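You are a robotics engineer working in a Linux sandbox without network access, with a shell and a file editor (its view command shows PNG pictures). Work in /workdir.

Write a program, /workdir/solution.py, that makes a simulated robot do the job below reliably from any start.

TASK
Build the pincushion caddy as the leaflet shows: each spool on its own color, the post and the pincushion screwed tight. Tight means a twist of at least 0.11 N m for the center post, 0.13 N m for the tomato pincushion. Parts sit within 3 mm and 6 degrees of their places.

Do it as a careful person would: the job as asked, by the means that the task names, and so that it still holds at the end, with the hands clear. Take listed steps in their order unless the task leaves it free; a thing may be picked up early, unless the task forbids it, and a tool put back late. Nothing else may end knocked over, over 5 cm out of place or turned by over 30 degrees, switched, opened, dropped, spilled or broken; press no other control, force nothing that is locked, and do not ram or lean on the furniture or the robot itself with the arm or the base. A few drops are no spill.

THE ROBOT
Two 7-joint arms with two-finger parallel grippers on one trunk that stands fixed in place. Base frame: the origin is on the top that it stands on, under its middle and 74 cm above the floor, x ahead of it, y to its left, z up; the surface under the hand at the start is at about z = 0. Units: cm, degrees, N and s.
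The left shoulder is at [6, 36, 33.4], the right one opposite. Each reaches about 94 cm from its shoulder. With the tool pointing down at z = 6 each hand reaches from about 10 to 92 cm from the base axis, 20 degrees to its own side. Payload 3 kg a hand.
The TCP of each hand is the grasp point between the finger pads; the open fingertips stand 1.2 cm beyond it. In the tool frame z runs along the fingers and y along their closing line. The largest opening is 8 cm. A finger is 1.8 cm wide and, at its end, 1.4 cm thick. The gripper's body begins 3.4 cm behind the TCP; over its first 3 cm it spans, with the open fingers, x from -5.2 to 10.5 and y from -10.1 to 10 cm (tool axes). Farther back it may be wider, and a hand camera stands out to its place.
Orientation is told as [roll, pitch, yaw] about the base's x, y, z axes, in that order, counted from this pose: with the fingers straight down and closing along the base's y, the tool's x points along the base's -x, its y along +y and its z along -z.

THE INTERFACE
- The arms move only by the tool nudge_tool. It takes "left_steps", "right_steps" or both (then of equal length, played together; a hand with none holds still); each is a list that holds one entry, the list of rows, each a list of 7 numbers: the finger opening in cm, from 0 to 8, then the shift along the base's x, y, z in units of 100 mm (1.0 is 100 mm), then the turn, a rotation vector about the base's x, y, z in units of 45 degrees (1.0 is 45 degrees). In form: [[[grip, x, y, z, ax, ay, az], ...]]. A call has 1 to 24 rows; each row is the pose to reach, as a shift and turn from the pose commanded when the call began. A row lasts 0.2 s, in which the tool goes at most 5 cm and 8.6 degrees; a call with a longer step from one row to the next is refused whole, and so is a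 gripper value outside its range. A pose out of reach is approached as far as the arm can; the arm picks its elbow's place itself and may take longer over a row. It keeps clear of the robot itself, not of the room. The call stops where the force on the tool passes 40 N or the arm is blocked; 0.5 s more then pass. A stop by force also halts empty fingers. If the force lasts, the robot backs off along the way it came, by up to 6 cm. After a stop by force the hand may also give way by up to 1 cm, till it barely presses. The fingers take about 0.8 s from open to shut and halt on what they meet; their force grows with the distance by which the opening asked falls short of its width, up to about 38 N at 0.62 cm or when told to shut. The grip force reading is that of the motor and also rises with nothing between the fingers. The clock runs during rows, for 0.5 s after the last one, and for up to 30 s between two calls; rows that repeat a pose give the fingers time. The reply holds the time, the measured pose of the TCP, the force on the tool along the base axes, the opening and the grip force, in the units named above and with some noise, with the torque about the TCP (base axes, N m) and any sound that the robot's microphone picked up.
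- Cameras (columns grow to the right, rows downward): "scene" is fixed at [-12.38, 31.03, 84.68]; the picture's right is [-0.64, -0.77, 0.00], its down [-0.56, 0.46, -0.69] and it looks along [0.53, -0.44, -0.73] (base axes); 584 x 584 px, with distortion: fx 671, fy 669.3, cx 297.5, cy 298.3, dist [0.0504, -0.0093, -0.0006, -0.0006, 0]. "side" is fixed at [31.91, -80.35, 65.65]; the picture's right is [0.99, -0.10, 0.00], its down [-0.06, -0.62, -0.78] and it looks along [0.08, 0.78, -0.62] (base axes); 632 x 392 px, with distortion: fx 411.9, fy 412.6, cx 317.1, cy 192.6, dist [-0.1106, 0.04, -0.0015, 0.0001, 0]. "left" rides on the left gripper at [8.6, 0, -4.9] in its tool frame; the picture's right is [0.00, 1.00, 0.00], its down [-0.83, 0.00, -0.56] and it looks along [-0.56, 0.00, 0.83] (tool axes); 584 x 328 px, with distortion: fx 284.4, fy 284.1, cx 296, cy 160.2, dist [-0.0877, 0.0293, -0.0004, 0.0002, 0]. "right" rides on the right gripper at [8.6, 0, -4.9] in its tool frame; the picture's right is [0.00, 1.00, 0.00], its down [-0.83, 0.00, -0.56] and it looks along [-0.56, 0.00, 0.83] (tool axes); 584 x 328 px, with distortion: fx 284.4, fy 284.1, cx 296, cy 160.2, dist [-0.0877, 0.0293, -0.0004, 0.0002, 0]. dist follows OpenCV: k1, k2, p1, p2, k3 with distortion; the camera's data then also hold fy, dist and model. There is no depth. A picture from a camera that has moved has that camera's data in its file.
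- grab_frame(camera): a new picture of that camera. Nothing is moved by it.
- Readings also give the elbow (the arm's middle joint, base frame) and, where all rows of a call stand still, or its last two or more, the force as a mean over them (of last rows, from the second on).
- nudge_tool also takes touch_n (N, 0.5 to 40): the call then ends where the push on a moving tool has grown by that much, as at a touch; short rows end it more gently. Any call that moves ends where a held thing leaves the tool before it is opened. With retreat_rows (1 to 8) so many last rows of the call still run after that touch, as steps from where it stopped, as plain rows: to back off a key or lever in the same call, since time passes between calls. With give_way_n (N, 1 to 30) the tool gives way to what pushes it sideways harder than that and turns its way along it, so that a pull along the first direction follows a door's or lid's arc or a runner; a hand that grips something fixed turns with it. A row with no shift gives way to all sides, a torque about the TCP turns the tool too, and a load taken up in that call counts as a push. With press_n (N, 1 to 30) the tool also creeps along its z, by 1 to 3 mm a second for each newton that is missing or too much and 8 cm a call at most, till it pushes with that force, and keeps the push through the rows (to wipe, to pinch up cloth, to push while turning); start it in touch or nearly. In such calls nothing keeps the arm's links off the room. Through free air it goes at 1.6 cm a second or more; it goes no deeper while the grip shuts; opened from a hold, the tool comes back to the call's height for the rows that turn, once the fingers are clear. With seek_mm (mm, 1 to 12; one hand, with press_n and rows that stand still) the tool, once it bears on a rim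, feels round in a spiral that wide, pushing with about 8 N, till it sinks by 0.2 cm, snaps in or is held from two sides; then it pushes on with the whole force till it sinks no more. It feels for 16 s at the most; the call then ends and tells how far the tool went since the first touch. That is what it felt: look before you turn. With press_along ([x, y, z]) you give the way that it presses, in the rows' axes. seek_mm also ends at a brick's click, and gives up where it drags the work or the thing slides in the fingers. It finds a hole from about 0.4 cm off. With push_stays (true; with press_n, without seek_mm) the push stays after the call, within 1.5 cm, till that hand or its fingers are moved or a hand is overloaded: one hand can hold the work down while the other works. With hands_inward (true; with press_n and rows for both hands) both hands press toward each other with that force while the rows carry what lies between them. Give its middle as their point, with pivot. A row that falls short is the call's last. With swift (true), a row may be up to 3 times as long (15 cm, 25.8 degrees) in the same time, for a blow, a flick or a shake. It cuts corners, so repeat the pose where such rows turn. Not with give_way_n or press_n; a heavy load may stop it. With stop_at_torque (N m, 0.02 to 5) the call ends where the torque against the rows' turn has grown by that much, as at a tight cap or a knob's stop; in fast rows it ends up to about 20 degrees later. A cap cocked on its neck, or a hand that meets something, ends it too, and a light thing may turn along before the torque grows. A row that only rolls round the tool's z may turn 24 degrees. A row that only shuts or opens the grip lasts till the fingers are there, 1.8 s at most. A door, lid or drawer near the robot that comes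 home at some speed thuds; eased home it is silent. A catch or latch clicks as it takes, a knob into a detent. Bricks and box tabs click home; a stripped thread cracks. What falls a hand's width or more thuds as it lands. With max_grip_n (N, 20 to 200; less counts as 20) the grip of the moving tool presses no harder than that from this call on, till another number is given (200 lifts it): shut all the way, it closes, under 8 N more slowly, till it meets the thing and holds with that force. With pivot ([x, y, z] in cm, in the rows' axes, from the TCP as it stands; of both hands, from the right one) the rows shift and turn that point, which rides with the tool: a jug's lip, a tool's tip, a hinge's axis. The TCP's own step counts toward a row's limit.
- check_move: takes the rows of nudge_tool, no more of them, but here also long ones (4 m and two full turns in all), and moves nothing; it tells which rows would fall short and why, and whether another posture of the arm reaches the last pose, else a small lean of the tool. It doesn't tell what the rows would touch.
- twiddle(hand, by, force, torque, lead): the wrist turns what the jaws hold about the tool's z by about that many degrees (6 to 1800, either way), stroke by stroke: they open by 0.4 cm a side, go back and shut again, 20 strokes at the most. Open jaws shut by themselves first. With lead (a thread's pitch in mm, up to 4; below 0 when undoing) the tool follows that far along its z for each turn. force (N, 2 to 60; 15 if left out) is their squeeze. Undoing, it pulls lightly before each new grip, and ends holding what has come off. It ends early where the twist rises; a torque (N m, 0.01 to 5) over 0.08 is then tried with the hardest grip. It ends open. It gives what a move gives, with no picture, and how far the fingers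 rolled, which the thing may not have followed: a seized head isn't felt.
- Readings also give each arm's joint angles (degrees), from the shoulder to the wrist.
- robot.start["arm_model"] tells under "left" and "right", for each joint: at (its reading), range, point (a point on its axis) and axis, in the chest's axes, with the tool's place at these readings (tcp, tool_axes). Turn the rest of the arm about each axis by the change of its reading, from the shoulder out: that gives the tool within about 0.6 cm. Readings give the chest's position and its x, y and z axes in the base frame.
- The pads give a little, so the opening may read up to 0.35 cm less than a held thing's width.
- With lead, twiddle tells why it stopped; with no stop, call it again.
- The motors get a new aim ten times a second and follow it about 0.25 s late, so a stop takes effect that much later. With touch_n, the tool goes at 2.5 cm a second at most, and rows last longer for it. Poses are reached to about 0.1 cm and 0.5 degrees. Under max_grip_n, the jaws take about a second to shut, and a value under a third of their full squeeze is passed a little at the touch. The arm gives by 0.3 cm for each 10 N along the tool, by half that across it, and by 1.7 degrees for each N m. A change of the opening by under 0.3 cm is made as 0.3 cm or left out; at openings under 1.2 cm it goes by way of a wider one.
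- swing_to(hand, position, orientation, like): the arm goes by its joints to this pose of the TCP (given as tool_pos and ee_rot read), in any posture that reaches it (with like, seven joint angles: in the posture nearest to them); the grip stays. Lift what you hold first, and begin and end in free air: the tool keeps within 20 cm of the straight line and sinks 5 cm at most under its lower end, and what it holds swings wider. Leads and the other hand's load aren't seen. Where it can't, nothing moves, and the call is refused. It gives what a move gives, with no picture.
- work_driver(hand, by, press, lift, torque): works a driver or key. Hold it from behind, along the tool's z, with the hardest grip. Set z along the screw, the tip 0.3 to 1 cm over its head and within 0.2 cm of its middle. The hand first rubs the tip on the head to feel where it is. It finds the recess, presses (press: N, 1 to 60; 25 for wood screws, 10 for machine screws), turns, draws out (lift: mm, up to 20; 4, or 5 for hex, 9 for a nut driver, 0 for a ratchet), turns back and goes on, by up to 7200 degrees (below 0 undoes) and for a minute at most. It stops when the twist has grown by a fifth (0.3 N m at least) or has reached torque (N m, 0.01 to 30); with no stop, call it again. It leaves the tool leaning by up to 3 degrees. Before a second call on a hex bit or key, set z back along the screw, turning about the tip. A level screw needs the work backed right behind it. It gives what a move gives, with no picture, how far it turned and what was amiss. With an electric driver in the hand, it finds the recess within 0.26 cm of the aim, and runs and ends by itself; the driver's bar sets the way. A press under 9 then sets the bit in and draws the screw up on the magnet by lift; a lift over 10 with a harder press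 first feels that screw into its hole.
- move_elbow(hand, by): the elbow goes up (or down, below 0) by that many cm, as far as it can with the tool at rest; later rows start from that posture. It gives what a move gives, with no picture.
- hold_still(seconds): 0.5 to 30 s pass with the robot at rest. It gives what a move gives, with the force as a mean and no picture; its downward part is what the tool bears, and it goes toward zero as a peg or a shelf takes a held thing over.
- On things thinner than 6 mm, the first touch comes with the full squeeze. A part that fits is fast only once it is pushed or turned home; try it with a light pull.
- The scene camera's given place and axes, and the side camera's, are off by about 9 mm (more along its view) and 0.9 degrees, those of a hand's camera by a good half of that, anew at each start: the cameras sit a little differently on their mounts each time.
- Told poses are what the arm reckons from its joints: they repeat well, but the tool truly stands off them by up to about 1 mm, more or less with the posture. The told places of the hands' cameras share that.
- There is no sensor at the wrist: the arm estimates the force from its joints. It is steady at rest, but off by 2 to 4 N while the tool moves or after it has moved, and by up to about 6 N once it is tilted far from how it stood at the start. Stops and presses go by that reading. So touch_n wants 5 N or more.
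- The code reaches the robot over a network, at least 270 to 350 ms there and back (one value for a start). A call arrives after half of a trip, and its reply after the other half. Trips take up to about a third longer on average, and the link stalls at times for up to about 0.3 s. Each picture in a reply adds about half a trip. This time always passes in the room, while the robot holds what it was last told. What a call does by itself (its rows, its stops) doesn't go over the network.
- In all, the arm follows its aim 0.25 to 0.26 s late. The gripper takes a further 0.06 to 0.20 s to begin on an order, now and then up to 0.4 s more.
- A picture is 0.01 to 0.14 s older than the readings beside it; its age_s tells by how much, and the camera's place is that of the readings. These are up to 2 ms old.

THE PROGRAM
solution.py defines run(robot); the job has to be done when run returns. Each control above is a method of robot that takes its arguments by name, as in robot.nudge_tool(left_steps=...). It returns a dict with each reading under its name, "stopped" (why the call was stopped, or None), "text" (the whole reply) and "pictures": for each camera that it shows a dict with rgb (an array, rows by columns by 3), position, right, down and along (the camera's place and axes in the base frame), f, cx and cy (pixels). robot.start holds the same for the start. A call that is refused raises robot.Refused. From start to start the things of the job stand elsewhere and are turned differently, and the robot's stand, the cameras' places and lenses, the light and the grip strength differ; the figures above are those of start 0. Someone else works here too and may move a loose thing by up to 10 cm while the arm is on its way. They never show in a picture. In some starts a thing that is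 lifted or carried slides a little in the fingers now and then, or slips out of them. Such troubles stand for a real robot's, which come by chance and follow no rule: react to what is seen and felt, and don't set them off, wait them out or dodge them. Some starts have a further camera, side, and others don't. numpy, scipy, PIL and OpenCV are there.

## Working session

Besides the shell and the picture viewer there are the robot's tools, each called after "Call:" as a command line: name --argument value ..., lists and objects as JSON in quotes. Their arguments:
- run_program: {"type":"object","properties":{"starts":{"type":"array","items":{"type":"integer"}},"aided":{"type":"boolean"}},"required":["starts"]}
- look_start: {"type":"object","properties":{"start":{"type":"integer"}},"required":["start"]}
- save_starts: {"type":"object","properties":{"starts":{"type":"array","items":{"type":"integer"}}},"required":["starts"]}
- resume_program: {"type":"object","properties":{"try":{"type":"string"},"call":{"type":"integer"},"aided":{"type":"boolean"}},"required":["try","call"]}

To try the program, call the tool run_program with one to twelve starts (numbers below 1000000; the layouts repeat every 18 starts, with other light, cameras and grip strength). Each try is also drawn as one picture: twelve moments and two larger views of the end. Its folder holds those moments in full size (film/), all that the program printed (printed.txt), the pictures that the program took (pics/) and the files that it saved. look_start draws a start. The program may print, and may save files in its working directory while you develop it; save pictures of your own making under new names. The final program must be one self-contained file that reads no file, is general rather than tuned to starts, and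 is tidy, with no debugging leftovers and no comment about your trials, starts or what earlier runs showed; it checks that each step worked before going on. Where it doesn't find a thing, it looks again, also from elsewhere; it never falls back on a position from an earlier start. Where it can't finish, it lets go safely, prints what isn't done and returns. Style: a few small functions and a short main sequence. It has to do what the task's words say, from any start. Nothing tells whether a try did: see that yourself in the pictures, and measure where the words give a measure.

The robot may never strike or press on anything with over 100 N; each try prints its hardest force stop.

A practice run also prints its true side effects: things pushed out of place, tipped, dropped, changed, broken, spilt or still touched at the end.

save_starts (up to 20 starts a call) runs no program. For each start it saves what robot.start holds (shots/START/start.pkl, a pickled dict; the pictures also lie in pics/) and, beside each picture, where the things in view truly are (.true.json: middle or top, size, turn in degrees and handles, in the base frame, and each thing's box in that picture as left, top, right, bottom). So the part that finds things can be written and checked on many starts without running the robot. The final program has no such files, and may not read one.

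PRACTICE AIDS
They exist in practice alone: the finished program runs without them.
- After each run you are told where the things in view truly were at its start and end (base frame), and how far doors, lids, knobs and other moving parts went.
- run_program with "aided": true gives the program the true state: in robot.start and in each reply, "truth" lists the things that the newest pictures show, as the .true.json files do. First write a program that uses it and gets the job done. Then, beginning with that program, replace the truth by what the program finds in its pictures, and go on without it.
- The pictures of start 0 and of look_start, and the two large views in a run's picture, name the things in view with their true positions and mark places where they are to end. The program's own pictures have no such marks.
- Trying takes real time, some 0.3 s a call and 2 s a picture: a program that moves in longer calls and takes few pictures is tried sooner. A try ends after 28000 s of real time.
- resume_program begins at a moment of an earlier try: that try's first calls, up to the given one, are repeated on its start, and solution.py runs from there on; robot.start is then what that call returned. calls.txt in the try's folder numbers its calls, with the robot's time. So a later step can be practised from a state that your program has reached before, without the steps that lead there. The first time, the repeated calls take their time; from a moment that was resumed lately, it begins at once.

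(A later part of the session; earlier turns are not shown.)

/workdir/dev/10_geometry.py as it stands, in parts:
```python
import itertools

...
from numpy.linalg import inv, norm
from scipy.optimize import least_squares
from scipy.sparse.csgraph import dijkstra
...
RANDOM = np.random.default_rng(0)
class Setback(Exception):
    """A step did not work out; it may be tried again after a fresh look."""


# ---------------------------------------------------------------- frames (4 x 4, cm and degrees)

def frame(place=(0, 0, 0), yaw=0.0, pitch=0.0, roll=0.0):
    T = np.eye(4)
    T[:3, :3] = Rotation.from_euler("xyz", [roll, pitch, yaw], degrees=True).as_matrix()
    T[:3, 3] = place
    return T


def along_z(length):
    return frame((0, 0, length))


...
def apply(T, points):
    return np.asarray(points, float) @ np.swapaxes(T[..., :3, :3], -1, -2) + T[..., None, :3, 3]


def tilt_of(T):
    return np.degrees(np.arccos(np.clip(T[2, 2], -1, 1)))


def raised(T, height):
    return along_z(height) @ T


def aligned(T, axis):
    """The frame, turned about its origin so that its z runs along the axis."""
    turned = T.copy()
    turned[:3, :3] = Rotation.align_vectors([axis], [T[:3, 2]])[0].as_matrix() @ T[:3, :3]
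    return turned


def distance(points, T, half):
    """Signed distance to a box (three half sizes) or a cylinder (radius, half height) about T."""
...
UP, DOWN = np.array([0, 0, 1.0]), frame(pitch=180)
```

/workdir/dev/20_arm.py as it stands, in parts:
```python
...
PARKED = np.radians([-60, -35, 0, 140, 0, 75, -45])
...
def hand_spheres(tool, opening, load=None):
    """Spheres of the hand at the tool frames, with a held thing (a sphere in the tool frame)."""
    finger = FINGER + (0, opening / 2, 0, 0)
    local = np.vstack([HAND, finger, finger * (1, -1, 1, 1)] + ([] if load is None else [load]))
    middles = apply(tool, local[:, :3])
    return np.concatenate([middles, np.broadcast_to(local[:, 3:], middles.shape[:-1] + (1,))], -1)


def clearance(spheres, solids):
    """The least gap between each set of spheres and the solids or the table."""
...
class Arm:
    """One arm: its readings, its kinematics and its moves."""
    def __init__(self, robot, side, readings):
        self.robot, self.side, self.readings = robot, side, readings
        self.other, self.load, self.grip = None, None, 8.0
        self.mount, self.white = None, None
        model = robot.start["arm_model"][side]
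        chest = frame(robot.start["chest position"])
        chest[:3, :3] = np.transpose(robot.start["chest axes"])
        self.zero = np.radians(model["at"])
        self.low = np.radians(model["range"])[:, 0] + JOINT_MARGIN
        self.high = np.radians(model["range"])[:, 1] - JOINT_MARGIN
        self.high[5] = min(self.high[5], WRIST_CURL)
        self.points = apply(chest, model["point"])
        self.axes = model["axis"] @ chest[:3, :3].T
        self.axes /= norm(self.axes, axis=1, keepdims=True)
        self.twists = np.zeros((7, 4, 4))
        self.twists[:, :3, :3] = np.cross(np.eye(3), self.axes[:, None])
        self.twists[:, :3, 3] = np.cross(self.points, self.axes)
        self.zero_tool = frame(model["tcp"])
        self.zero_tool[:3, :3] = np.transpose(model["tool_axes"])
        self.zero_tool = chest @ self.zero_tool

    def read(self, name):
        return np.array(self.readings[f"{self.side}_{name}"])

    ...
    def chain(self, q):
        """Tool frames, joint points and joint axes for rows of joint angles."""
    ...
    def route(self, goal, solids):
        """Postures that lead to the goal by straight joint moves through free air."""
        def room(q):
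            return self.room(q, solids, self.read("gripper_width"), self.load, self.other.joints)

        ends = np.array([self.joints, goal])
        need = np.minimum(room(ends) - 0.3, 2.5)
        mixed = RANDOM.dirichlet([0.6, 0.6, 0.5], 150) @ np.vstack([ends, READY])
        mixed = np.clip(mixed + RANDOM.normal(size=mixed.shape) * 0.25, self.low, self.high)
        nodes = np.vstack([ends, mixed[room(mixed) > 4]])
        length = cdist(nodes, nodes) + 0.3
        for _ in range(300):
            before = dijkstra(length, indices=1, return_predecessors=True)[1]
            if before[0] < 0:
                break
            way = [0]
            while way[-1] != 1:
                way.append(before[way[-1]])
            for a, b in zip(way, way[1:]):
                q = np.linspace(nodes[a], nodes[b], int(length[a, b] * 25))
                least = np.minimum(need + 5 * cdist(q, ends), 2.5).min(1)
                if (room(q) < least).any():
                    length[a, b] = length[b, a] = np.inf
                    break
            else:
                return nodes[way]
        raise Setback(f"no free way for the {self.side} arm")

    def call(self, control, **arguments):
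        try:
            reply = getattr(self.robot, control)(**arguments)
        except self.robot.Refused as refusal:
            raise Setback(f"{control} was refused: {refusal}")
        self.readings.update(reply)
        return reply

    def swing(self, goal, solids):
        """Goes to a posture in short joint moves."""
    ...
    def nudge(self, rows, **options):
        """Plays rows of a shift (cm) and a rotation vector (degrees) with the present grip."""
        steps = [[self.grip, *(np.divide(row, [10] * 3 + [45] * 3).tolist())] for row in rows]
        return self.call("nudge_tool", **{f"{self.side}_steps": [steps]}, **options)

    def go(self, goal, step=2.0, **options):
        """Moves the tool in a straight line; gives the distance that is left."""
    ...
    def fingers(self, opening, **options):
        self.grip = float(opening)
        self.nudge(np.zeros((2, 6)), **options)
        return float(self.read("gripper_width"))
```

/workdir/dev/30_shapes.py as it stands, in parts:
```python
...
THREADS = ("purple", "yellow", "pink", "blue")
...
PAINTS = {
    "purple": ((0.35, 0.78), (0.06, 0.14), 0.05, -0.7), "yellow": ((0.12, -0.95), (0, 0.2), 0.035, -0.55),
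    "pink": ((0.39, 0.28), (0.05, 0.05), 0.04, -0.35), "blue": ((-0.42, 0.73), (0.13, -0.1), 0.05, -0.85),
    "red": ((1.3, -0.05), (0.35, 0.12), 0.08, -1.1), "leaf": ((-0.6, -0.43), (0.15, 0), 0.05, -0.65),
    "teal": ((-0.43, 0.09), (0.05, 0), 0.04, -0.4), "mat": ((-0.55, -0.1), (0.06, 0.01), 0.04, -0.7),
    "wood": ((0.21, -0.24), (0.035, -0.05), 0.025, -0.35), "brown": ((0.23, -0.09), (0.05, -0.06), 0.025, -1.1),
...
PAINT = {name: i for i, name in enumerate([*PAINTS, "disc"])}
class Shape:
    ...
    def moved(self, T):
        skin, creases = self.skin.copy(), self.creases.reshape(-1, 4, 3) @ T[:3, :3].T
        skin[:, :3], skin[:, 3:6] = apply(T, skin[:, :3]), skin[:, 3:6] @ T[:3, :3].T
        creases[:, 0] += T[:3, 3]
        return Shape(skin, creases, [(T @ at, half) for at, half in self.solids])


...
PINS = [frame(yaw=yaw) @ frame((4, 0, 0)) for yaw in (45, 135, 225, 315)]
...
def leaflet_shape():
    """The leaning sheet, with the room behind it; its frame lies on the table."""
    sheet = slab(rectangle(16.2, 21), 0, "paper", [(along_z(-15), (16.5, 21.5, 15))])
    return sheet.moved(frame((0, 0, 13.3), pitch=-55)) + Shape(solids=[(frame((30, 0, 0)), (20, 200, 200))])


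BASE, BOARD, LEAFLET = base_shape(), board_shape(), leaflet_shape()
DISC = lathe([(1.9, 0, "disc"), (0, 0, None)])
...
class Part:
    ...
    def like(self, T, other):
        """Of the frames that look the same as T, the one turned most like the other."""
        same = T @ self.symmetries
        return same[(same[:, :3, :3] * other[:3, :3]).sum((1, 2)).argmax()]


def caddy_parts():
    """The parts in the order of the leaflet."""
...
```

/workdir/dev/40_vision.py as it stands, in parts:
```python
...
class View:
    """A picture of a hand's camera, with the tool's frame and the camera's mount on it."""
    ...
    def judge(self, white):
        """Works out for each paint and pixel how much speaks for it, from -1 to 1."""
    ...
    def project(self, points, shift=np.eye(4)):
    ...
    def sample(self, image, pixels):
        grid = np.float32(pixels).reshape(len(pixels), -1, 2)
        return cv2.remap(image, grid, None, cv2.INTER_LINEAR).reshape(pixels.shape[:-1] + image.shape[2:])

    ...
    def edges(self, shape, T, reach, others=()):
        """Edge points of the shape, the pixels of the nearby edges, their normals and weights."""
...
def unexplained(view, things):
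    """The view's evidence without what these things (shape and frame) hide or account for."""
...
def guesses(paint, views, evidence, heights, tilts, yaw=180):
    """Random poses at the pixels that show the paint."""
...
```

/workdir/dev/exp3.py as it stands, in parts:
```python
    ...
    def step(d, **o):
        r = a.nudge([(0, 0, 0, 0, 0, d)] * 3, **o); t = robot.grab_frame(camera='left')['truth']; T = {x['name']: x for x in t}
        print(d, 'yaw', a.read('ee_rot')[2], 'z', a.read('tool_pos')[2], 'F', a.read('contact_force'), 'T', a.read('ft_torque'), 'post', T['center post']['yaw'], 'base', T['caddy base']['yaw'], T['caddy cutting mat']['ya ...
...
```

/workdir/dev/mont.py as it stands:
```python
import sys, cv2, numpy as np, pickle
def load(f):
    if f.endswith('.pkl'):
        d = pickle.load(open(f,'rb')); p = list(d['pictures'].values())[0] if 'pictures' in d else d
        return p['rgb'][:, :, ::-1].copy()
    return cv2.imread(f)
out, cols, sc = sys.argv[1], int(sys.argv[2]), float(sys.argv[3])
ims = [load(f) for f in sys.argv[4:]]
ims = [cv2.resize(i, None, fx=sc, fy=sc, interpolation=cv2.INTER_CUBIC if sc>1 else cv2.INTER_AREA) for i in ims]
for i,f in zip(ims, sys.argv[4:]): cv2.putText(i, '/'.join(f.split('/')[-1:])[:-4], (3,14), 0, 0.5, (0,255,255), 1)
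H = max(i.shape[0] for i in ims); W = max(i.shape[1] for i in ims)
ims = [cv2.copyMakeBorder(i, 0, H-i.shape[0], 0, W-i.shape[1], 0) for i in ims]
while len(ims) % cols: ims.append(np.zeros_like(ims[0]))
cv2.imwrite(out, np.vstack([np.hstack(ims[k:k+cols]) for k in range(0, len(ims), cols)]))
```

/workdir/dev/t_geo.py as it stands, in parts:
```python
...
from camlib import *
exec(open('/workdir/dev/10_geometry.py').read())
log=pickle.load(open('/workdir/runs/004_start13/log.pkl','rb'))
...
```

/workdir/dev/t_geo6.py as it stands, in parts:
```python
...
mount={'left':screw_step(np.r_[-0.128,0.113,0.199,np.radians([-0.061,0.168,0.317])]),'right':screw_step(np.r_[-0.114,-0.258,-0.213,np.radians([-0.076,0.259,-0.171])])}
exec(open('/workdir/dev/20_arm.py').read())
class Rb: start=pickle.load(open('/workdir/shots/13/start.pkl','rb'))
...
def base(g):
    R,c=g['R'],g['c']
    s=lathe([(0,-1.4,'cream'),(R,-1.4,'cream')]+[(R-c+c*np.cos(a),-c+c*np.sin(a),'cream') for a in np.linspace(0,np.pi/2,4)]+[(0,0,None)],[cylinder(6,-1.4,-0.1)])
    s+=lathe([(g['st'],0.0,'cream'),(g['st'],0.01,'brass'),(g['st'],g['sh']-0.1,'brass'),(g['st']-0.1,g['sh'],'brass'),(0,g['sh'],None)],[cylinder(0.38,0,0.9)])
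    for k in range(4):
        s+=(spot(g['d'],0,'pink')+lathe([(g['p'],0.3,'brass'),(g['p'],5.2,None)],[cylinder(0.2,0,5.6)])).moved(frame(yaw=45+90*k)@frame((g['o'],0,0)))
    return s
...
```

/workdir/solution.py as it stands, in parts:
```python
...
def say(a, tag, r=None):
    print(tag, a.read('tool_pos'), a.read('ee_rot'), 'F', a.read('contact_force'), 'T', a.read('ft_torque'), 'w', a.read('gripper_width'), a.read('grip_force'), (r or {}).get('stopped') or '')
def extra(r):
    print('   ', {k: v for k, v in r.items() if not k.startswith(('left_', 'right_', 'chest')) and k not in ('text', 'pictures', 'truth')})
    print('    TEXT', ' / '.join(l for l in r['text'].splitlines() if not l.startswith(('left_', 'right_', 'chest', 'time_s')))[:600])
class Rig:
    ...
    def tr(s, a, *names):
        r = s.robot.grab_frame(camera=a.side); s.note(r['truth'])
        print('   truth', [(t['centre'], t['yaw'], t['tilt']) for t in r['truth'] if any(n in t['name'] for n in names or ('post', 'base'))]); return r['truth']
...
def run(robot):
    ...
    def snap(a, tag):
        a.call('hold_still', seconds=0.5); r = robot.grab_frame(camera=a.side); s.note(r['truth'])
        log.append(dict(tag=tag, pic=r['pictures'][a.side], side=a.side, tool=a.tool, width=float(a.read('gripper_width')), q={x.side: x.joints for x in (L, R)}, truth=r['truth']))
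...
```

```bash
cd /workdir; python3 - <<'E'
p='dev/10_geometry.py'; s=open(p).read()
s=s.replace('''after a fresh look."""
''','''after a fresh look."""


class NoWay(Setback):
    """A move can't be made from here; nothing was touched."""
''')
open(p,'w').write(s)
p='dev/20_arm.py'; s=open(p).read()
s=s.replace('raise Setback(f"no free way','raise NoWay(f"no free way').replace('raise Setback(f"{control} was refused','raise NoWay(f"{control} was refused')
s=s.replace('''        self.mount, self.white = None, None
''','''        picture = robot.start["pictures"][side]
        camera = frame(picture["position"])
        camera[:3, :3] = np.transpose([picture["right"], picture["down"], picture["along"]])
        self.mount, self.white = inv(self.tool) @ camera, None
''')
open(p,'w').write(s)
p='dev/30_shapes.py'; s=open(p).read()
s=s.replace('''with the room behind it; its frame lies on the table."""''','''with the room behind it; its frame stands upright in the sheet's middle."""''').replace("sheet.moved(frame((0, 0, 13.3), pitch=-55))","sheet.moved(frame(pitch=-55))")
open(p,'w').write(s)
E
cat > dev/50_bench.py <<'E'


# ---------------------------------------------------------------- knowing where things are

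FLAT = np.array([1, 1, 1e-4, 1e-4, 1e-4, 0.2])
OVER_PARTS = [(frame(), (200, 200, 7.5))]
UNSEEN = [(frame((40, 0, 0)), (28, 60, 28)), (frame((70, 0, 0)), (10, 200, 200))]


def find_standing(shape, paint, height, views, things=()):
    """The frame of a large thing that stands on the table."""
    evidence = [unexplained(view, things) for view in views]
    T, share = search(shape, guesses(paint, views, evidence, (height, height), [0], 45), views, evidence, 2.5 * FLAT)
    if share < 0.15:
        raise Setback(f"nothing of the {paint} colour is in sight")
    return refine(shape, T, views, FLAT)[0]


class Bench:
    """The arms, and what their cameras have shown of the work place."""

    def __init__(self, robot):
        self.robot, readings = robot, dict(robot.start)
        self.arms = left, right = [Arm(robot, side, readings) for side in ("left", "right")]
        left.other, right.other = right, left
        self.arm, self.parts, self.setbacks = left, caddy_parts(), 0
        self.base, self.leaflet, self.boards = None, None, []

    def placed(self, without=None):
        """The shapes and frames of the parts."""
        return [(part.shape, self.base @ part.seat if part.done else part.T)
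                for part in self.parts if part.T is not None and part is not without]

    def solids(self, without=None):
        if self.leaflet is None:
            return UNSEEN
        things = [(BASE, self.base), (LEAFLET, self.leaflet), *[(BOARD, T) for T in self.boards], *self.placed(without)]
        return [(T @ at, half) for shape, T in things for at, half in shape.solids]

    def travel(self, arm, posture, without=None):
        """Parks the other arm and swings this one to the posture."""
        solids = self.solids(without) + OVER_PARTS
        if norm(arm.other.tool[:3, 3] - arm.other.chain(PARKED[None])[0][0, :3, 3]) > 3:
            arm.other.swing(PARKED, solids)
        self.arm = arm
        arm.swing(posture, solids)

    def look(self):
        arm = self.arm
        arm.call("hold_still", seconds=0.5)
        view = View(self.robot.grab_frame(camera=arm.side)["pictures"][arm.side], arm.tool, arm.mount,
                    arm.read("gripper_width"))
        view.judge(np.median(view.colours, (0, 1)) - (*PAINTS["table"][0], -0.2) if arm.white is None else arm.white)
        return view

    def overlook(self, arm, target, away, lean=10):
        """A view of the target from above in a list, which is empty if the arm can't get there."""
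        cameras = [[frame(target, yaw, -lean) @ along_z(away) @ frame(yaw=90, roll=180)] for yaw in (0, -15, 15)]
        postures, costs = arm.postures(cameras @ inv(arm.mount), self.solids() + OVER_PARTS, 0)
        for k in costs.argsort()[:np.isfinite(costs).sum()]:
            with contextlib.suppress(NoWay):
                self.travel(arm, postures[k])
                return [self.look()]
        return []

    def sweep(self, arm):
        """Views of the base and the boards."""
        side = 1 if arm.side == "left" else -1
        arm.fingers(0)
        return [view for y in (-12, 5, 22) for view in self.overlook(arm, self.base[:3, 3] + (-3, side * y, -1.7), 40)]

    def circle(self, arm):
        """Close views of the base from all round."""
        paths = np.array([[frame(self.base[:3, 3] + (x, y, 12), yaw + roll) @ DOWN for roll in (0, 80, 160, 240)]
                          for yaw in range(0, 360, 30) for x, y in ((0, 0), (3, -3), (3, 3))])
        postures, costs = arm.postures(paths, self.solids() + OVER_PARTS, 0)
        best = (costs + np.tile((0, 0.4, 0.4), 12)).argmin()
        if np.isinf(costs[best]):
            raise Setback(f"the {arm.side} hand can't get over the base")
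        self.travel(arm, postures[best])
        views = []
        for tool in paths[best]:
            arm.go(tool)
            views.append(self.look())
        return views

    def calibrate(self, arm):
        """Finds how the arm's camera sits on its hand and what its white is; gives the far views."""
        aside = RANDOM.uniform(-6, 6) * self.setbacks
        first = self.overlook(arm, (57, aside, 0), 62, 40) + self.overlook(arm, (30, aside, 0), 50, 15)
        leaflet = find_standing(LEAFLET, "paper", 13.3, first)
        self.base, self.leaflet = find_standing(BASE, "disc", 1.7, first, [(LEAFLET, leaflet)]), leaflet
        far, near = first + self.sweep(arm), self.circle(arm)
        for views, reaches in ((far, (12, 8, 4)), (far + near, (16, 12, 8, 5, 3, 2, 1.5))):
            for view in views:
                view.mount = far[0].mount
            self.base, fit = refine(BASE, self.base, views, FLAT, (), (0.1,) * 3 + (0.003,) * 3, reaches)
        if fit < 0.75:
            raise Setback(f"the {arm.side} camera's pictures of the base don't agree")
        cream = apply(self.base, [frame((0, 0, 0), yaw)[:3, 0] * r for yaw in (0, 90, 180, 270) for r in (2, 3, 4, 5)])
        arm.mount = far[0].mount
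        arm.white = np.median(np.vstack([view.sample(view.colours, view.project(cream)) for view in near]), 0)
        for view in far + near:
            view.judge(arm.white)
        self.match_discs(near)
        return far

    def match_discs(self, views):
        """Gives each spool the pin whose disc has its colour."""
        ring = [frame(yaw=yaw)[:3, 0] * 1.2 for yaw in range(0, 360, 30)]
        votes = [[sum(view.sample(view.evidence[PAINT[thread]], view.project(apply(self.base @ pin, ring))).sum()
                      for view in views) for pin in PINS] for thread in THREADS]
        pins = dict(zip(THREADS, linear_sum_assignment(votes, maximize=True)[1]))
        for part in self.parts:
            if part.paint in pins:
                part.seat = PINS[pins[part.paint]] @ along_z(part.seat[2, 3])

    def map_out(self, views):
        """Finds the leaflet, the boards and the parts."""
        self.leaflet, self.boards = refine(LEAFLET, self.leaflet, views, FLAT, reaches=(8, 4, 2))[0], []
        for _ in range(2):
            self.boards.append(find_standing(BOARD, "felt", 1.0, views, [(BOARD, T) for T in self.boards]))
        for part in self.parts[::-1]:
            self.find(part, views)

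    def follow_base(self, views):
        """Fits the base anew where it has been."""
        others = [(T @ at, half) for shape, T in self.placed() for at, half in shape.solids]
        T, fit = refine(BASE, self.base, views, FLAT + (0, 0, 0.05, 0, 0, 0), others, reaches=(6, 3, 2, 1.5))
        if fit < 0.6:
            raise Setback("the base isn't where it was")
        self.base = T

    def fit(self, part, poses, views, spread, axis):
        """The part's frame, searched for from the poses, or None; it is set along the axis if nearly so."""
        things = [(LEAFLET, self.leaflet), *[(DISC, self.base @ pin) for pin in PINS], *self.placed(part)]
        evidence = [unexplained(view, things) for view in views]
        if poses is None:
            poses = guesses(part.paint, views, evidence, (0.5, 5), [0, 0, 45, 90, 90])
            poses[:2] = self.base @ part.seat, poses[1] if part.T is None else part.T
        T, share = search(part.shape, poses, views, evidence, spread)
        lean = 0.01 if part.paint == "red" else 0.2
        looseness, others = np.array([0.5, 0.5, 0.5, lean, lean, 0.2 if part.paint == "teal" else 1e-4]), self.solids(part)
        T, fit = refine(part.shape, T, views, looseness, others)
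        T = part.like(T, aligned(np.eye(4), axis) if part.T is None else aligned(part.T, axis))
        if T[:3, 2] @ axis > np.cos(np.radians(part.doubt)):
            T, fit = refine(part.shape, aligned(T, axis), views, looseness * (1, 1, 1, 1e-4, 1e-4, 1), others)
        return T if share > 0.2 and fit > 0.3 else None

    def find(self, part, views):
        """Looks for a part that isn't held; one that is on its pin or stud is set on that axis."""
        T = self.fit(part, None, views, np.array([0.7, 0.7, 0.7, 0.4, 0.4, 0.4]), UP)
        part.T = T if T is None or part.T is None else part.like(T, part.T)
        if self.height_over_seat(part) < part.entry + 0.5:
            self.follow_base(views)
            part.T[:2, 3] = (self.base @ part.seat)[:2, 3]
            part.T = refine(part.shape, part.T, views, (1e-4, 1e-4, 0.5, 1e-4, 1e-4, 1e-4), self.solids(part))[0]

    def height_over_seat(self, part):
        """Infinite unless the part stands upright over its seat."""
        if part.T is None or abs(part.T[2, 2]) < 0.999:
            return np.inf
        off = part.T[:3, 3] - (self.base @ part.seat)[:3, 3]
        return off[2] if norm(off[:2]) < 0.45 and off[2] > -0.7 else np.inf

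    def survey(self, wanted):
        """Looks everything over, and farther round until the wanted part shows."""
        views = self.sweep(self.arm)
        try:
            self.follow_base(views)
        except Setback:
            T = find_standing(BASE, "cream", 1.7, views, [(LEAFLET, self.leaflet)])
            self.base = max((T @ frame(yaw=yaw) for yaw in (0, 90, 180, 270)), key=lambda T: T[:3, 0] @ self.base[:3, 0])
            self.follow_base(views)
        for part in self.parts[::-1]:
            if not part.done:
                self.find(part, views)
        for x, y in ((45, 20), (15, 20), (30, 50), (30, -50), (15, -20), (45, -20)):
            if wanted.T is not None:
                return
            arm = self.arms[int(y < 0)]
            arm.fingers(0)
            views = self.overlook(arm, (x, y, 0), 45, 0) + self.overlook(arm, (x, y * 0.7, 0), 50, 15)
            if views:
                self.find(wanted, views)
        if wanted.T is None:
            raise Setback(f"the {wanted.name} is nowhere in sight")
E
cat > dev/60_work.py <<'E'


# ---------------------------------------------------------------- handling the parts

HIGH, NEAR, FAR = 16.0, 3.5, 10.0
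THREAD_PITCH = 0.125
LIGHT_GRIP, HARD_GRIP = 20, 200


def opening_for(width):
    return min(8.0, 1.15 * width + 0.9)


def lifted(tool):
    return raised(tool, max(HIGH - tool[2, 3], 0))


def way_in(tool):
    """The frames by which the hand comes to grasp, and lifts."""
    return [lifted(tool @ along_z(-FAR)), tool @ along_z(-NEAR), tool, lifted(tool)]


def way_out(tool):
    return way_in(tool)[::-1]


def way_round(tool):
    return way_in(tool)[:3] + [tool @ frame(yaw=45), tool @ frame(yaw=90)]


def best_of(bench, arm, frames, grip, way, solids):
    """Of the frames of a part, the one at which the arm has most room: its cost, it, and the first posture."""
    width, hold = grip
    frames = frames[(frames @ hold)[:, 2, 2] < -0.3]
    paths = np.array([way(T @ hold) for T in frames]).reshape(len(frames), len(way(hold)), 4, 4)
    gap = clearance(hand_spheres(paths, opening_for(width)), solids).min(1)
    cost = 2 * np.exp(-np.maximum(gap, 0) / 0.5) + 3 * np.abs(paths[:, 2, 2, 1])
    cost += RANDOM.random(len(cost)) * 0.5 * bench.setbacks
    few = [k for k in (cost + RANDOM.random(len(cost))).argsort() if gap[k] > 0][:30]
    if not few:
        return np.inf, None, None
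    postures, strain = arm.postures(paths[few], solids, opening_for(width), 6)
    best = (cost[few] + strain).argmin()
    return cost[few][best] + strain[best], frames[few][best], postures[best]


def free_spots(bench, part, tilt):
    """Frames for the part on the most open places of the boards."""
    grid = [(x, y, 0) for x in range(-9, 10, 2) for y in range(-6, 7, 2)]
    spots = np.vstack([apply(T, grid) for T in bench.boards])
    solids = [(T, half) for T, half in bench.solids(part) if T[2, 3] > 0.8]
    gap = np.min([distance(spots + UP, T, half) for T, half in solids], 0)
    liking = np.minimum(gap, 7) - 0.1 * norm(spots - bench.base[:3, 3], axis=1) + RANDOM.random(len(spots))
    lowest = apply(frame(pitch=tilt), part.shape.skin[:, :3])[:, 2].min()
    return np.array([frame(spots[k] - lowest * UP, yaw, tilt) for k in liking.argsort()[::-1][:8] if gap[k] > 3.5
                     for yaw in range(0, 360, 30)]).reshape(-1, 4, 4)


def plan(bench, part, grips, goals):
    """The best arm and grip to take the part to one of the goals, or None."""
    options = []
    for (rank, grip), arm in itertools.product(enumerate(grips), bench.arms):
        cost, start, posture = best_of(bench, arm, part.T @ part.symmetries, grip, way_in, bench.solids(part))
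        if np.isfinite(cost):
            more, goal, goal_posture = best_of(bench, arm, goals, grip, way_out, bench.solids(part))
            options.append((cost + more + 0.4 * rank + 0.3 * (arm is not bench.arm),
                            arm, grip, start, posture, goal, goal_posture))
    return min((option for option in options if np.isfinite(option[0])), key=lambda option: option[0], default=None)


def approach(bench, arm, part, grip, posture):
    """Brings the open fingers round the part, looking at it twice on the way."""
    width, hold = grip
    arm.fingers(opening_for(width))
    bench.travel(arm, posture)
    for stage in (1, 2):
        before = part.T
        bench.find(part, [bench.look()])
        if part.T is None or norm((part.T - before)[:3, 3]) > 1.5 or part.T[:3, 2] @ before[:3, 2] < 0.9:
            raise Setback(f"the {part.name} isn't where it was")
        if arm.go(way_in(part.T @ hold)[stage], touch_n=10) > 0.4:
            raise Setback(f"the hand can't get to the {part.name}")


def shut_on(arm, part, width, force):
    if abs(arm.fingers(0, max_grip_n=force) - width) > 0.5:
        arm.fingers(opening_for(width))
        raise Setback(f"the fingers missed the {part.name}")


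def check_hold(bench, part):
    """Looks how the part sits in the fingers; gives the view."""
    arm = bench.arm
    if arm.read("gripper_width") < 1:
        arm.load, part.T = None, None
        raise Setback(f"the {part.name} slipped out")
    view = bench.look()
    part.T = arm.tool @ arm.holding
    T = bench.fit(part, part.T[None], [view], np.array([0.3, 0.1, 0.3, 0.03, 0.15, 0.03]), part.T[:3, 2])
    if T is None:
        raise Setback(f"the {part.name} doesn't sit well in the fingers")
    part.T, arm.holding = T, inv(arm.tool) @ T
    return view


def pick(bench, arm, part, grip, posture):
    approach(bench, arm, part, grip, posture)
    shut_on(arm, part, grip[0], LIGHT_GRIP)
    arm.holding = inv(grip[1])
    arm.load = (*arm.holding[:3, 3], norm(part.shape.skin[:, :3], axis=1).max())
    arm.go(lifted(arm.tool))


def let_go(arm):
    """Opens the fingers and draws the hand back and up."""
    if arm.grip == 0 and arm.read("gripper_width") > 1:
        arm.fingers(opening_for(arm.read("gripper_width")))
    arm.load = None
    if arm.tool[2, 3] < HIGH - 1:
        for tool in way_in(arm.tool)[1::-1]:
            arm.go(tool, touch_n=15)


def lower(bench, part, goal, height):
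    """Takes the held part down to the height over the goal, or to a touch; gives how far over it it stays."""
    arm = bench.arm
    tool = raised(goal, height) @ inv(arm.holding)
    arm.go(tool, 0.12, touch_n=7)
    return arm.tool[2, 3] - tool[2, 3]


def set_down(bench, part, goal):
    arm = bench.arm
    check_hold(bench, part)
    arm.go(raised(goal, 1.0) @ inv(arm.holding), touch_n=10)
    lower(bench, part, goal, -0.15)


def set_on(bench, part, goal):
    """Lines the held part up over its pin or stud and slips it on."""
    arm, on_base = bench.arm, inv(bench.base) @ goal
    for _ in range(3):
        for _ in range(4):
            bench.follow_base([check_hold(bench, part)])
            goal = bench.base @ on_base
            if clearance(hand_spheres(goal @ inv(arm.holding), arm.read("gripper_width")), bench.solids(part)) < 0:
                raise Setback(f"the {part.name} has slid too far in the fingers")
            over = raised(goal, part.entry + 0.7) @ inv(arm.holding)
            off = norm((over - arm.tool)[:3, 3])
            arm.go(over, touch_n=10)
            if off < 0.25:
                break
        if lower(bench, part, goal, max(part.entry - 0.9, part.rest) - 0.15) < 0.4:
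            if part.rest or lower(bench, part, goal, -0.15) < 0.4:
                return
        arm.go(over)
    raise Setback(f"the {part.name} doesn't go on")


def carry(bench, part, option, put):
    """Takes the part to its goal; if it can't be put there, it goes back to where it was."""
    _, arm, grip, part.T, posture, goal, goal_posture = option
    pick(bench, arm, part, grip, posture)
    origin, origin_posture = part.T, arm.joints
    try:
        check_hold(bench, part)
        bench.travel(arm, goal_posture, part)
        put(bench, part, goal)
    except Setback:
        arm.go(lifted(arm.tool))
        if arm.load is not None:
            bench.travel(arm, origin_posture, part)
            lower(bench, part, origin, 1.0)
            lower(bench, part, origin, -0.15)
        raise
    part.T = arm.tool @ arm.holding
    let_go(arm)
    bench.find(part, [bench.look()])


def set_aside(bench, part):
    """Stands the part up on a free spot, or else lays it there; tells whether there was a way."""
    for tilt in (0, 90):
        option = plan(bench, part, part.grips, free_spots(bench, part, tilt))
        if option:
            carry(bench, part, option, set_down)
            return True
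    return False


def advance(bench, part):
    """One move that gets the part onto its seat, or nearer to that."""
    if abs(part.T[2, 2]) > 0.98:
        upright = [grip for grip in part.grips if grip[1][2, 2] < -0.99]
        seats = bench.base @ part.seat @ part.symmetries
        option = plan(bench, part, upright, seats[seats[:, 2, 2] > 0])
        if option:
            return carry(bench, part, option, set_on)
    others = [other for other in bench.parts if other is not part and not other.done and other.T is not None]
    in_the_way = sorted(others, key=lambda other: norm((other.T - part.T)[:3, 3]))[:1]
    if not any(set_aside(bench, thing) for thing in [part] + in_the_way):
        raise Setback(f"there is no way to take hold of the {part.name}")


def stroke(arm, part, width, angle):
    """Turns the part to the right until it resists, and lets go; gives the twist that it took."""
    shut_on(arm, part, width, HARD_GRIP)
    before = arm.tool
    turns = np.r_[np.linspace(0, angle, 16)[1:], angle, angle]
    arm.nudge([(0, 0, -THREAD_PITCH * turn / 360, 0, 0, -turn) for turn in turns], stop_at_torque=part.twist + 0.04)
    loaded = arm.read("ft_torque")[2]
    arm.fingers(width + 1.1)
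    twist = loaded - arm.read("ft_torque")[2]
    back = Rotation.from_matrix((before @ inv(arm.tool))[:3, :3]).as_rotvec(degrees=True)[2]
    arm.nudge([(0, 0, 0, 0, 0, turn) for turn in np.linspace(0, back, 6)[1:]])
    return twist


def screw_down(bench, part):
    grip = part.grips[0]
    _, part.T, posture, arm = min(
        [(*best_of(bench, arm, part.T @ part.symmetries, grip, way_round, bench.solids(part)), arm) for arm in bench.arms],
        key=lambda option: option[0] + (option[3] is not bench.arm))
    if posture is None:
        raise Setback(f"no hand can turn the {part.name}")
    approach(bench, arm, part, grip, posture)
    twists = [0.0] * 3
    while min(twists[-2:]) < part.twist and min(twists[-3:]) < 0.8 * part.twist:
        if len(twists) > 40:
            raise Setback(f"the {part.name} doesn't get tight")
        twists.append(stroke(arm, part, grip[0], 90 if twists[-1] < 0.6 * part.twist else 12))
    let_go(arm)
    bench.find(part, [bench.look()])
    if bench.height_over_seat(part) > 0.25:
        raise Setback(f"the {part.name} isn't screwed home")
    print(f"The {part.name} is tight at {max(twists[-2:]):.2f} N m.")


def install(bench, part):
    for _ in range(5):
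        if part.T is None or bench.setbacks and not _:
            bench.survey(part)
        if bench.height_over_seat(part) < part.rest + 0.3:
            if part.twist:
                screw_down(bench, part)
            part.done = True
            return
        advance(bench, part)
    raise Setback(f"the {part.name} doesn't get to its place")


def persist(bench, step, *arguments):
    """Tries a step until it works, with the hands drawn back after each setback."""
    for bench.setbacks in range(8):
        try:
            return step(bench, *arguments)
        except Setback as setback:
            print(f"Setback: {setback}.")
            withdraw(bench.arm)
    raise Setback("too many setbacks")


def withdraw(arm):
    """Sets down what the hand still holds, right where it is, and draws the hand back."""
    if arm.load is not None and arm.read("gripper_width") > 1:
        arm.go(raised(arm.tool, 1.5 - arm.tool[2, 3]), 0.3, touch_n=7)
    let_go(arm)


def get_ready(bench, arm):
    if bench.leaflet is None:
        for each in bench.arms:
            each.grip = 0.0
            each.go(raised(each.tool, 42 - each.tool[2, 3]), 3)
            each.go(frame((42 - each.tool[0, 3], 0, 0)) @ each.tool, 3)
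    bench.map_out(bench.calibrate(arm))


def run(robot):
    bench = Bench(robot)
    try:
        for arm in bench.arms:
            persist(bench, get_ready, arm)
        for part in bench.parts:
            persist(bench, install, part)
        print("The caddy is built.")
    except Setback as setback:
        print(f"Stopped: {setback}. Not done:", ", ".join(part.name for part in bench.parts if not part.done))
    with contextlib.suppress(Setback):
        bench.arm.swing(PARKED, bench.solids() + OVER_PARTS)
E
sed -i 's/^import itertools/import contextlib\nimport itertools/; s/from scipy.optimize import least_squares/from scipy.optimize import linear_sum_assignment/' dev/10_geometry.py
cat > dev/90_debug.py <<'E'


# ---- debugging hooks
import pickle, time, traceback
np.set_printoptions(suppress=True, precision=2, linewidth=190)
LOG = []; STATE = dict(truth=[], n=0)
def p6(T): return f"{T[:3,3].round(2)} tilt {tilt_of(T):.1f}"
def overlay(v, items, name):
    im = v.rgb[:, :, ::-1].copy(); im[v.usable < 0.5] //= 2
    im = cv2.resize(im, None, fx=2, fy=2, interpolation=cv2.INTER_CUBIC)
    for shape, T, others in items:
        pts, px, n, w = v.edges(shape, T, 2, others)
        for a, b, ww in zip(v.project(apply(T, pts)), px, w):
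            cv2.circle(im, tuple(np.round(((a + 0.5) * 2 - 0.5) * 16).astype(int).tolist()), 10, (0, 255, 0) if norm(a - b) < 0.8 and ww > 0.2 else (0, 0, 255), -1, cv2.LINE_AA, 4)
    cv2.imwrite(name + '.jpg', im)
def now(): return STATE['bench'].arm.readings['time_s']
_search, _refine = search, refine
def search(*a, **k):
    r = _search(*a, **k); STATE['share'] = r[1]; STATE['coarse'] = r[0]; STATE['fits'] = []; return r
def refine(*a, **k):
    r = _refine(*a, **k); STATE['fit'] = r[1]; STATE.setdefault('fits', []).append(r); return r
_fit = Bench.fit
def fit(self, part, poses, views, spread, axis):
    before = part.T
    T = _fit(self, part, poses, views, spread, axis); STATE['n'] += 1
    key = part.name.split()[-1]; tr = [t for t in STATE['truth'] if key in t['name']]; R = STATE['fits'][-1][0]
    t = min(tr, key=lambda t: norm(t['centre'] - R[:3, 3])) if tr else None
    err = f"err {(R[:3,3] - t['centre']) @ (views[0].tool[:3,:3] if len(views) == 1 else np.eye(3))} true tilt {t['tilt']}" if t and len(views) == 1 else ''
    free = STATE['fits'][0][0]
    print(f"  [{STATE['n']} {now():.0f}s] {'held' if poses is not None else 'find'} {part.name} {p6(R)} free {np.degrees(np.arccos(min(1, abs(free[:3,2] @ axis)))):.1f} share {STATE['share']:.2f} fit {STATE['fit']:.2f} {err}", 'NONE' if T is None else '', f"moved {(R - before)[:3,3] @ views[0].tool[:3,:3]}" if before is not None and len(views) == 1 else '')
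    if len(views) == 1 or T is None:
        v = views[-1]; overlay(v, [(part.shape, R, self.solids(part))], f"f{STATE['n']:03d}")
        LOG.append(dict(n=STATE['n'], part=part.name, held=poses is not None, pic=v.picture, tool=v.tool, mount=v.mount, opening=v.opening, white=self.arm.white, T=R, before=before, base=self.base, truth=t))
    return T
Bench.fit = fit
_vinit = View.__init__
def vinit(self, picture, *a): _vinit(self, picture, *a); self.picture = picture
View.__init__ = vinit
_follow = Bench.follow_base
def follow(self, views):
    b = self.base
    try: _follow(self, views)
    finally: print(f"     base {self.base[:3,3]} yaw {np.degrees(np.arctan2(self.base[1,0], self.base[0,0])):.1f} fit {STATE['fit']:.2f}")
Bench.follow_base = follow
_cal = Bench.calibrate
def cal(self, arm):
    m = arm.mount; r = _cal(self, arm); print(arm.side, 'mount', (inv(m) @ arm.mount)[:3, 3], 'fit', round(STATE['fit'], 2), 'base', self.base[:3, 3], 'leaflet', self.leaflet[:3, 3], len(r)); return r
Bench.calibrate = cal
_binit = Bench.__init__
class Spy:
    def __init__(s, r): s.r = r
    def __getattr__(s, n):
        f = getattr(s.r, n)
        if n != 'grab_frame': return f
        def g(**k):
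            r = f(**k); STATE['truth'] = r.get('truth', []); return r
        return g
def binit(self, robot): _binit(self, Spy(robot)); STATE['bench'] = self
Bench.__init__ = binit
_carry = carry
def carry(bench, part, option, put):
    k = [i for i, g in enumerate(part.grips) if g is option[2]][0]
    print(f"carry {part.name} {put.__name__} {option[1].side} grip {k} cost {option[0]:.1f} to {p6(option[5])}"); return _carry(bench, part, option, put)
_lower = lower
def lower(bench, part, goal, height):
    f = bench.arm.read('contact_force'); r = _lower(bench, part, goal, height); print(f"     lower to {height:.2f}: left {r:.2f} dF {bench.arm.read('contact_force') - f}", (bench.arm.readings['stopped'] or '')[:40]); return r
_stroke = stroke
def stroke(arm, part, width, angle):
    r = _stroke(arm, part, width, angle); print(f"{angle}:{r:.2f}", end=' '); return r
_shut = shut_on
def shut_on(arm, part, width, force):
    try: _shut(arm, part, width, force)
    finally:
        if force == LIGHT_GRIP: print('     width', arm.read('gripper_width'), arm.read('grip_force'))
_run = run
def run(robot):
    t0 = time.process_time()
    try: _run(robot)
    except Exception: traceback.print_exc(file=__import__('sys').stdout)
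    pickle.dump(LOG, open('log.pkl', 'wb'))
    print('cpu', round(time.process_time() - t0), 'robot', now()); print('\n' * 3 + '.' * 1500)
E
cat > build.sh <<'E'
#!/bin/sh
cd /workdir; cat dev/[1-6]0_*.py ${1:+dev/90_debug.py} > solution.py; python3 -m py_compile solution.py; wc -l solution.py
E
chmod +x build.sh; ./build.sh d
```

```text
1215 solution.py
```

Call:
run_program --starts '[3]' --aided true

```text
start 3: the program ran to its end; ended at 22 s after 13 calls; force stops 0; side effects: none; picture: runs/018_start3/film.png
truly, at the start (base frame, cm): silk spool middle [34.2, 17.9, 3.2], turned 76.0 degrees; silk spool middle [16.3, 29.5, 3.2], turned -117.0 degrees; silk spool middle [33.4, 12.0, 3.2], turned 162.0 degrees; silk spool middle [21.8, 20.3, 3.2], turned 121.0 degrees; petal plate middle [27.0, -18.0, 2.5], turned -90.0 degrees; center post middle [17.7, -16.3, 4.2], turned -132.0 degrees; tomato pincushion middle [10.9, -22.5, 3.1], turned -71.0 degrees; caddy leaflet middle [51.3, 2.9, 13.3], turned -89.0 degrees; caddy spool board middle [22.0, 20.5, 0.5], turned -90.0 degrees; caddy base middle [22.0, 1.0, 3.8], turned -90.0 degrees; caddy cutting mat middle [22.0, 1.0, 0.2], turned -90.0 degrees; notebook middle [48.5, -68.0, 0.7], turned -96.0 degrees
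truly, at the end (base frame, cm): silk spool middle [34.2, 17.9, 3.2], turned 76.0 degrees; silk spool middle [16.3, 29.5, 3.2], turned -117.0 degrees; silk spool middle [33.4, 12.0, 3.2], turned 162.0 degrees; silk spool middle [21.8, 20.3, 3.2], turned 121.0 degrees; petal plate middle [27.0, -18.0, 2.5], turned -90.0 degrees; center post middle [17.7, -16.3, 4.2], turned -132.0 degrees; tomato pincushion middle [10.9, -22.5, 3.1], turned -71.0 degrees; caddy base middle [22.0, 1.0, 3.8], turned -90.0 degrees; caddy cutting mat middle [22.0, 1.0, 0.2], turned -90.0 degrees; caddy leaflet middle [51.3, 2.9, 13.3], turned -89.0 degrees; caddy parts board middle [22.0, -18.5, 1.1], turned -90.0 degrees
Setback: the left hand can't get over the base.
Setback: nothing of the paper colour is in sight.
Setback: nothing of the paper colour is in sight.
Setback: nothing of the paper colour is in sight.
Setback: nothing of the paper colour is in sight.
Setback: nothing of the paper colour is in sight.
Setback: nothing of the paper colour is in sight.
Setback: nothing of the paper colour is in sight.
Stopped: too many setbacks. Not done: center post, purple spool, yellow spool, pink spool, blue spool, petal plate, pincushion
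cpu 3 robot 21.4



............................................................................................................................................................................................................................................................................................................................................................................................................................................................................................................................................................................................................................................................................................................................................................................................................................................................................................................................................................................................................................................................................................................................................................................................................................................................................................................................................................................................................................................................................................................................................................
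```

```bash
cd /workdir; wc -l dev/[1-9]0_*.py; cat runs/018_start3/calls.txt | cut -c1-200; ls runs/018_start3/pics; python3 dev/mont.py view/a.png 2 1 runs/018_start3/pics/0[01][1-9]*left.png
```

```text
   71 dev/10_geometry.py
  213 dev/20_arm.py
  188 dev/30_shapes.py
  185 dev/40_vision.py
  187 dev/50_bench.py
  290 dev/60_work.py
   81 dev/90_debug.py
 1215 total
1 2.0 s nudge_tool
2 3.3 s nudge_tool
3 5.3 s nudge_tool
4 7.3 s nudge_tool
5 9.3 s swing_to
6 11.4 s swing_to
7 13.1 s swing_to
8 14.4 s hold_still
9 14.7 s grab_frame
10 16.9 s swing_to
11 18.2 s hold_still
12 18.6 s grab_frame
13 21.4 s nudge_tool
000_left.json
000_left.png
000_right.json
000_right.png
000_scene.json
000_scene.png
000_side.json
000_side.png
011_left.json
011_left.png
015_left.json
015_left.png
```

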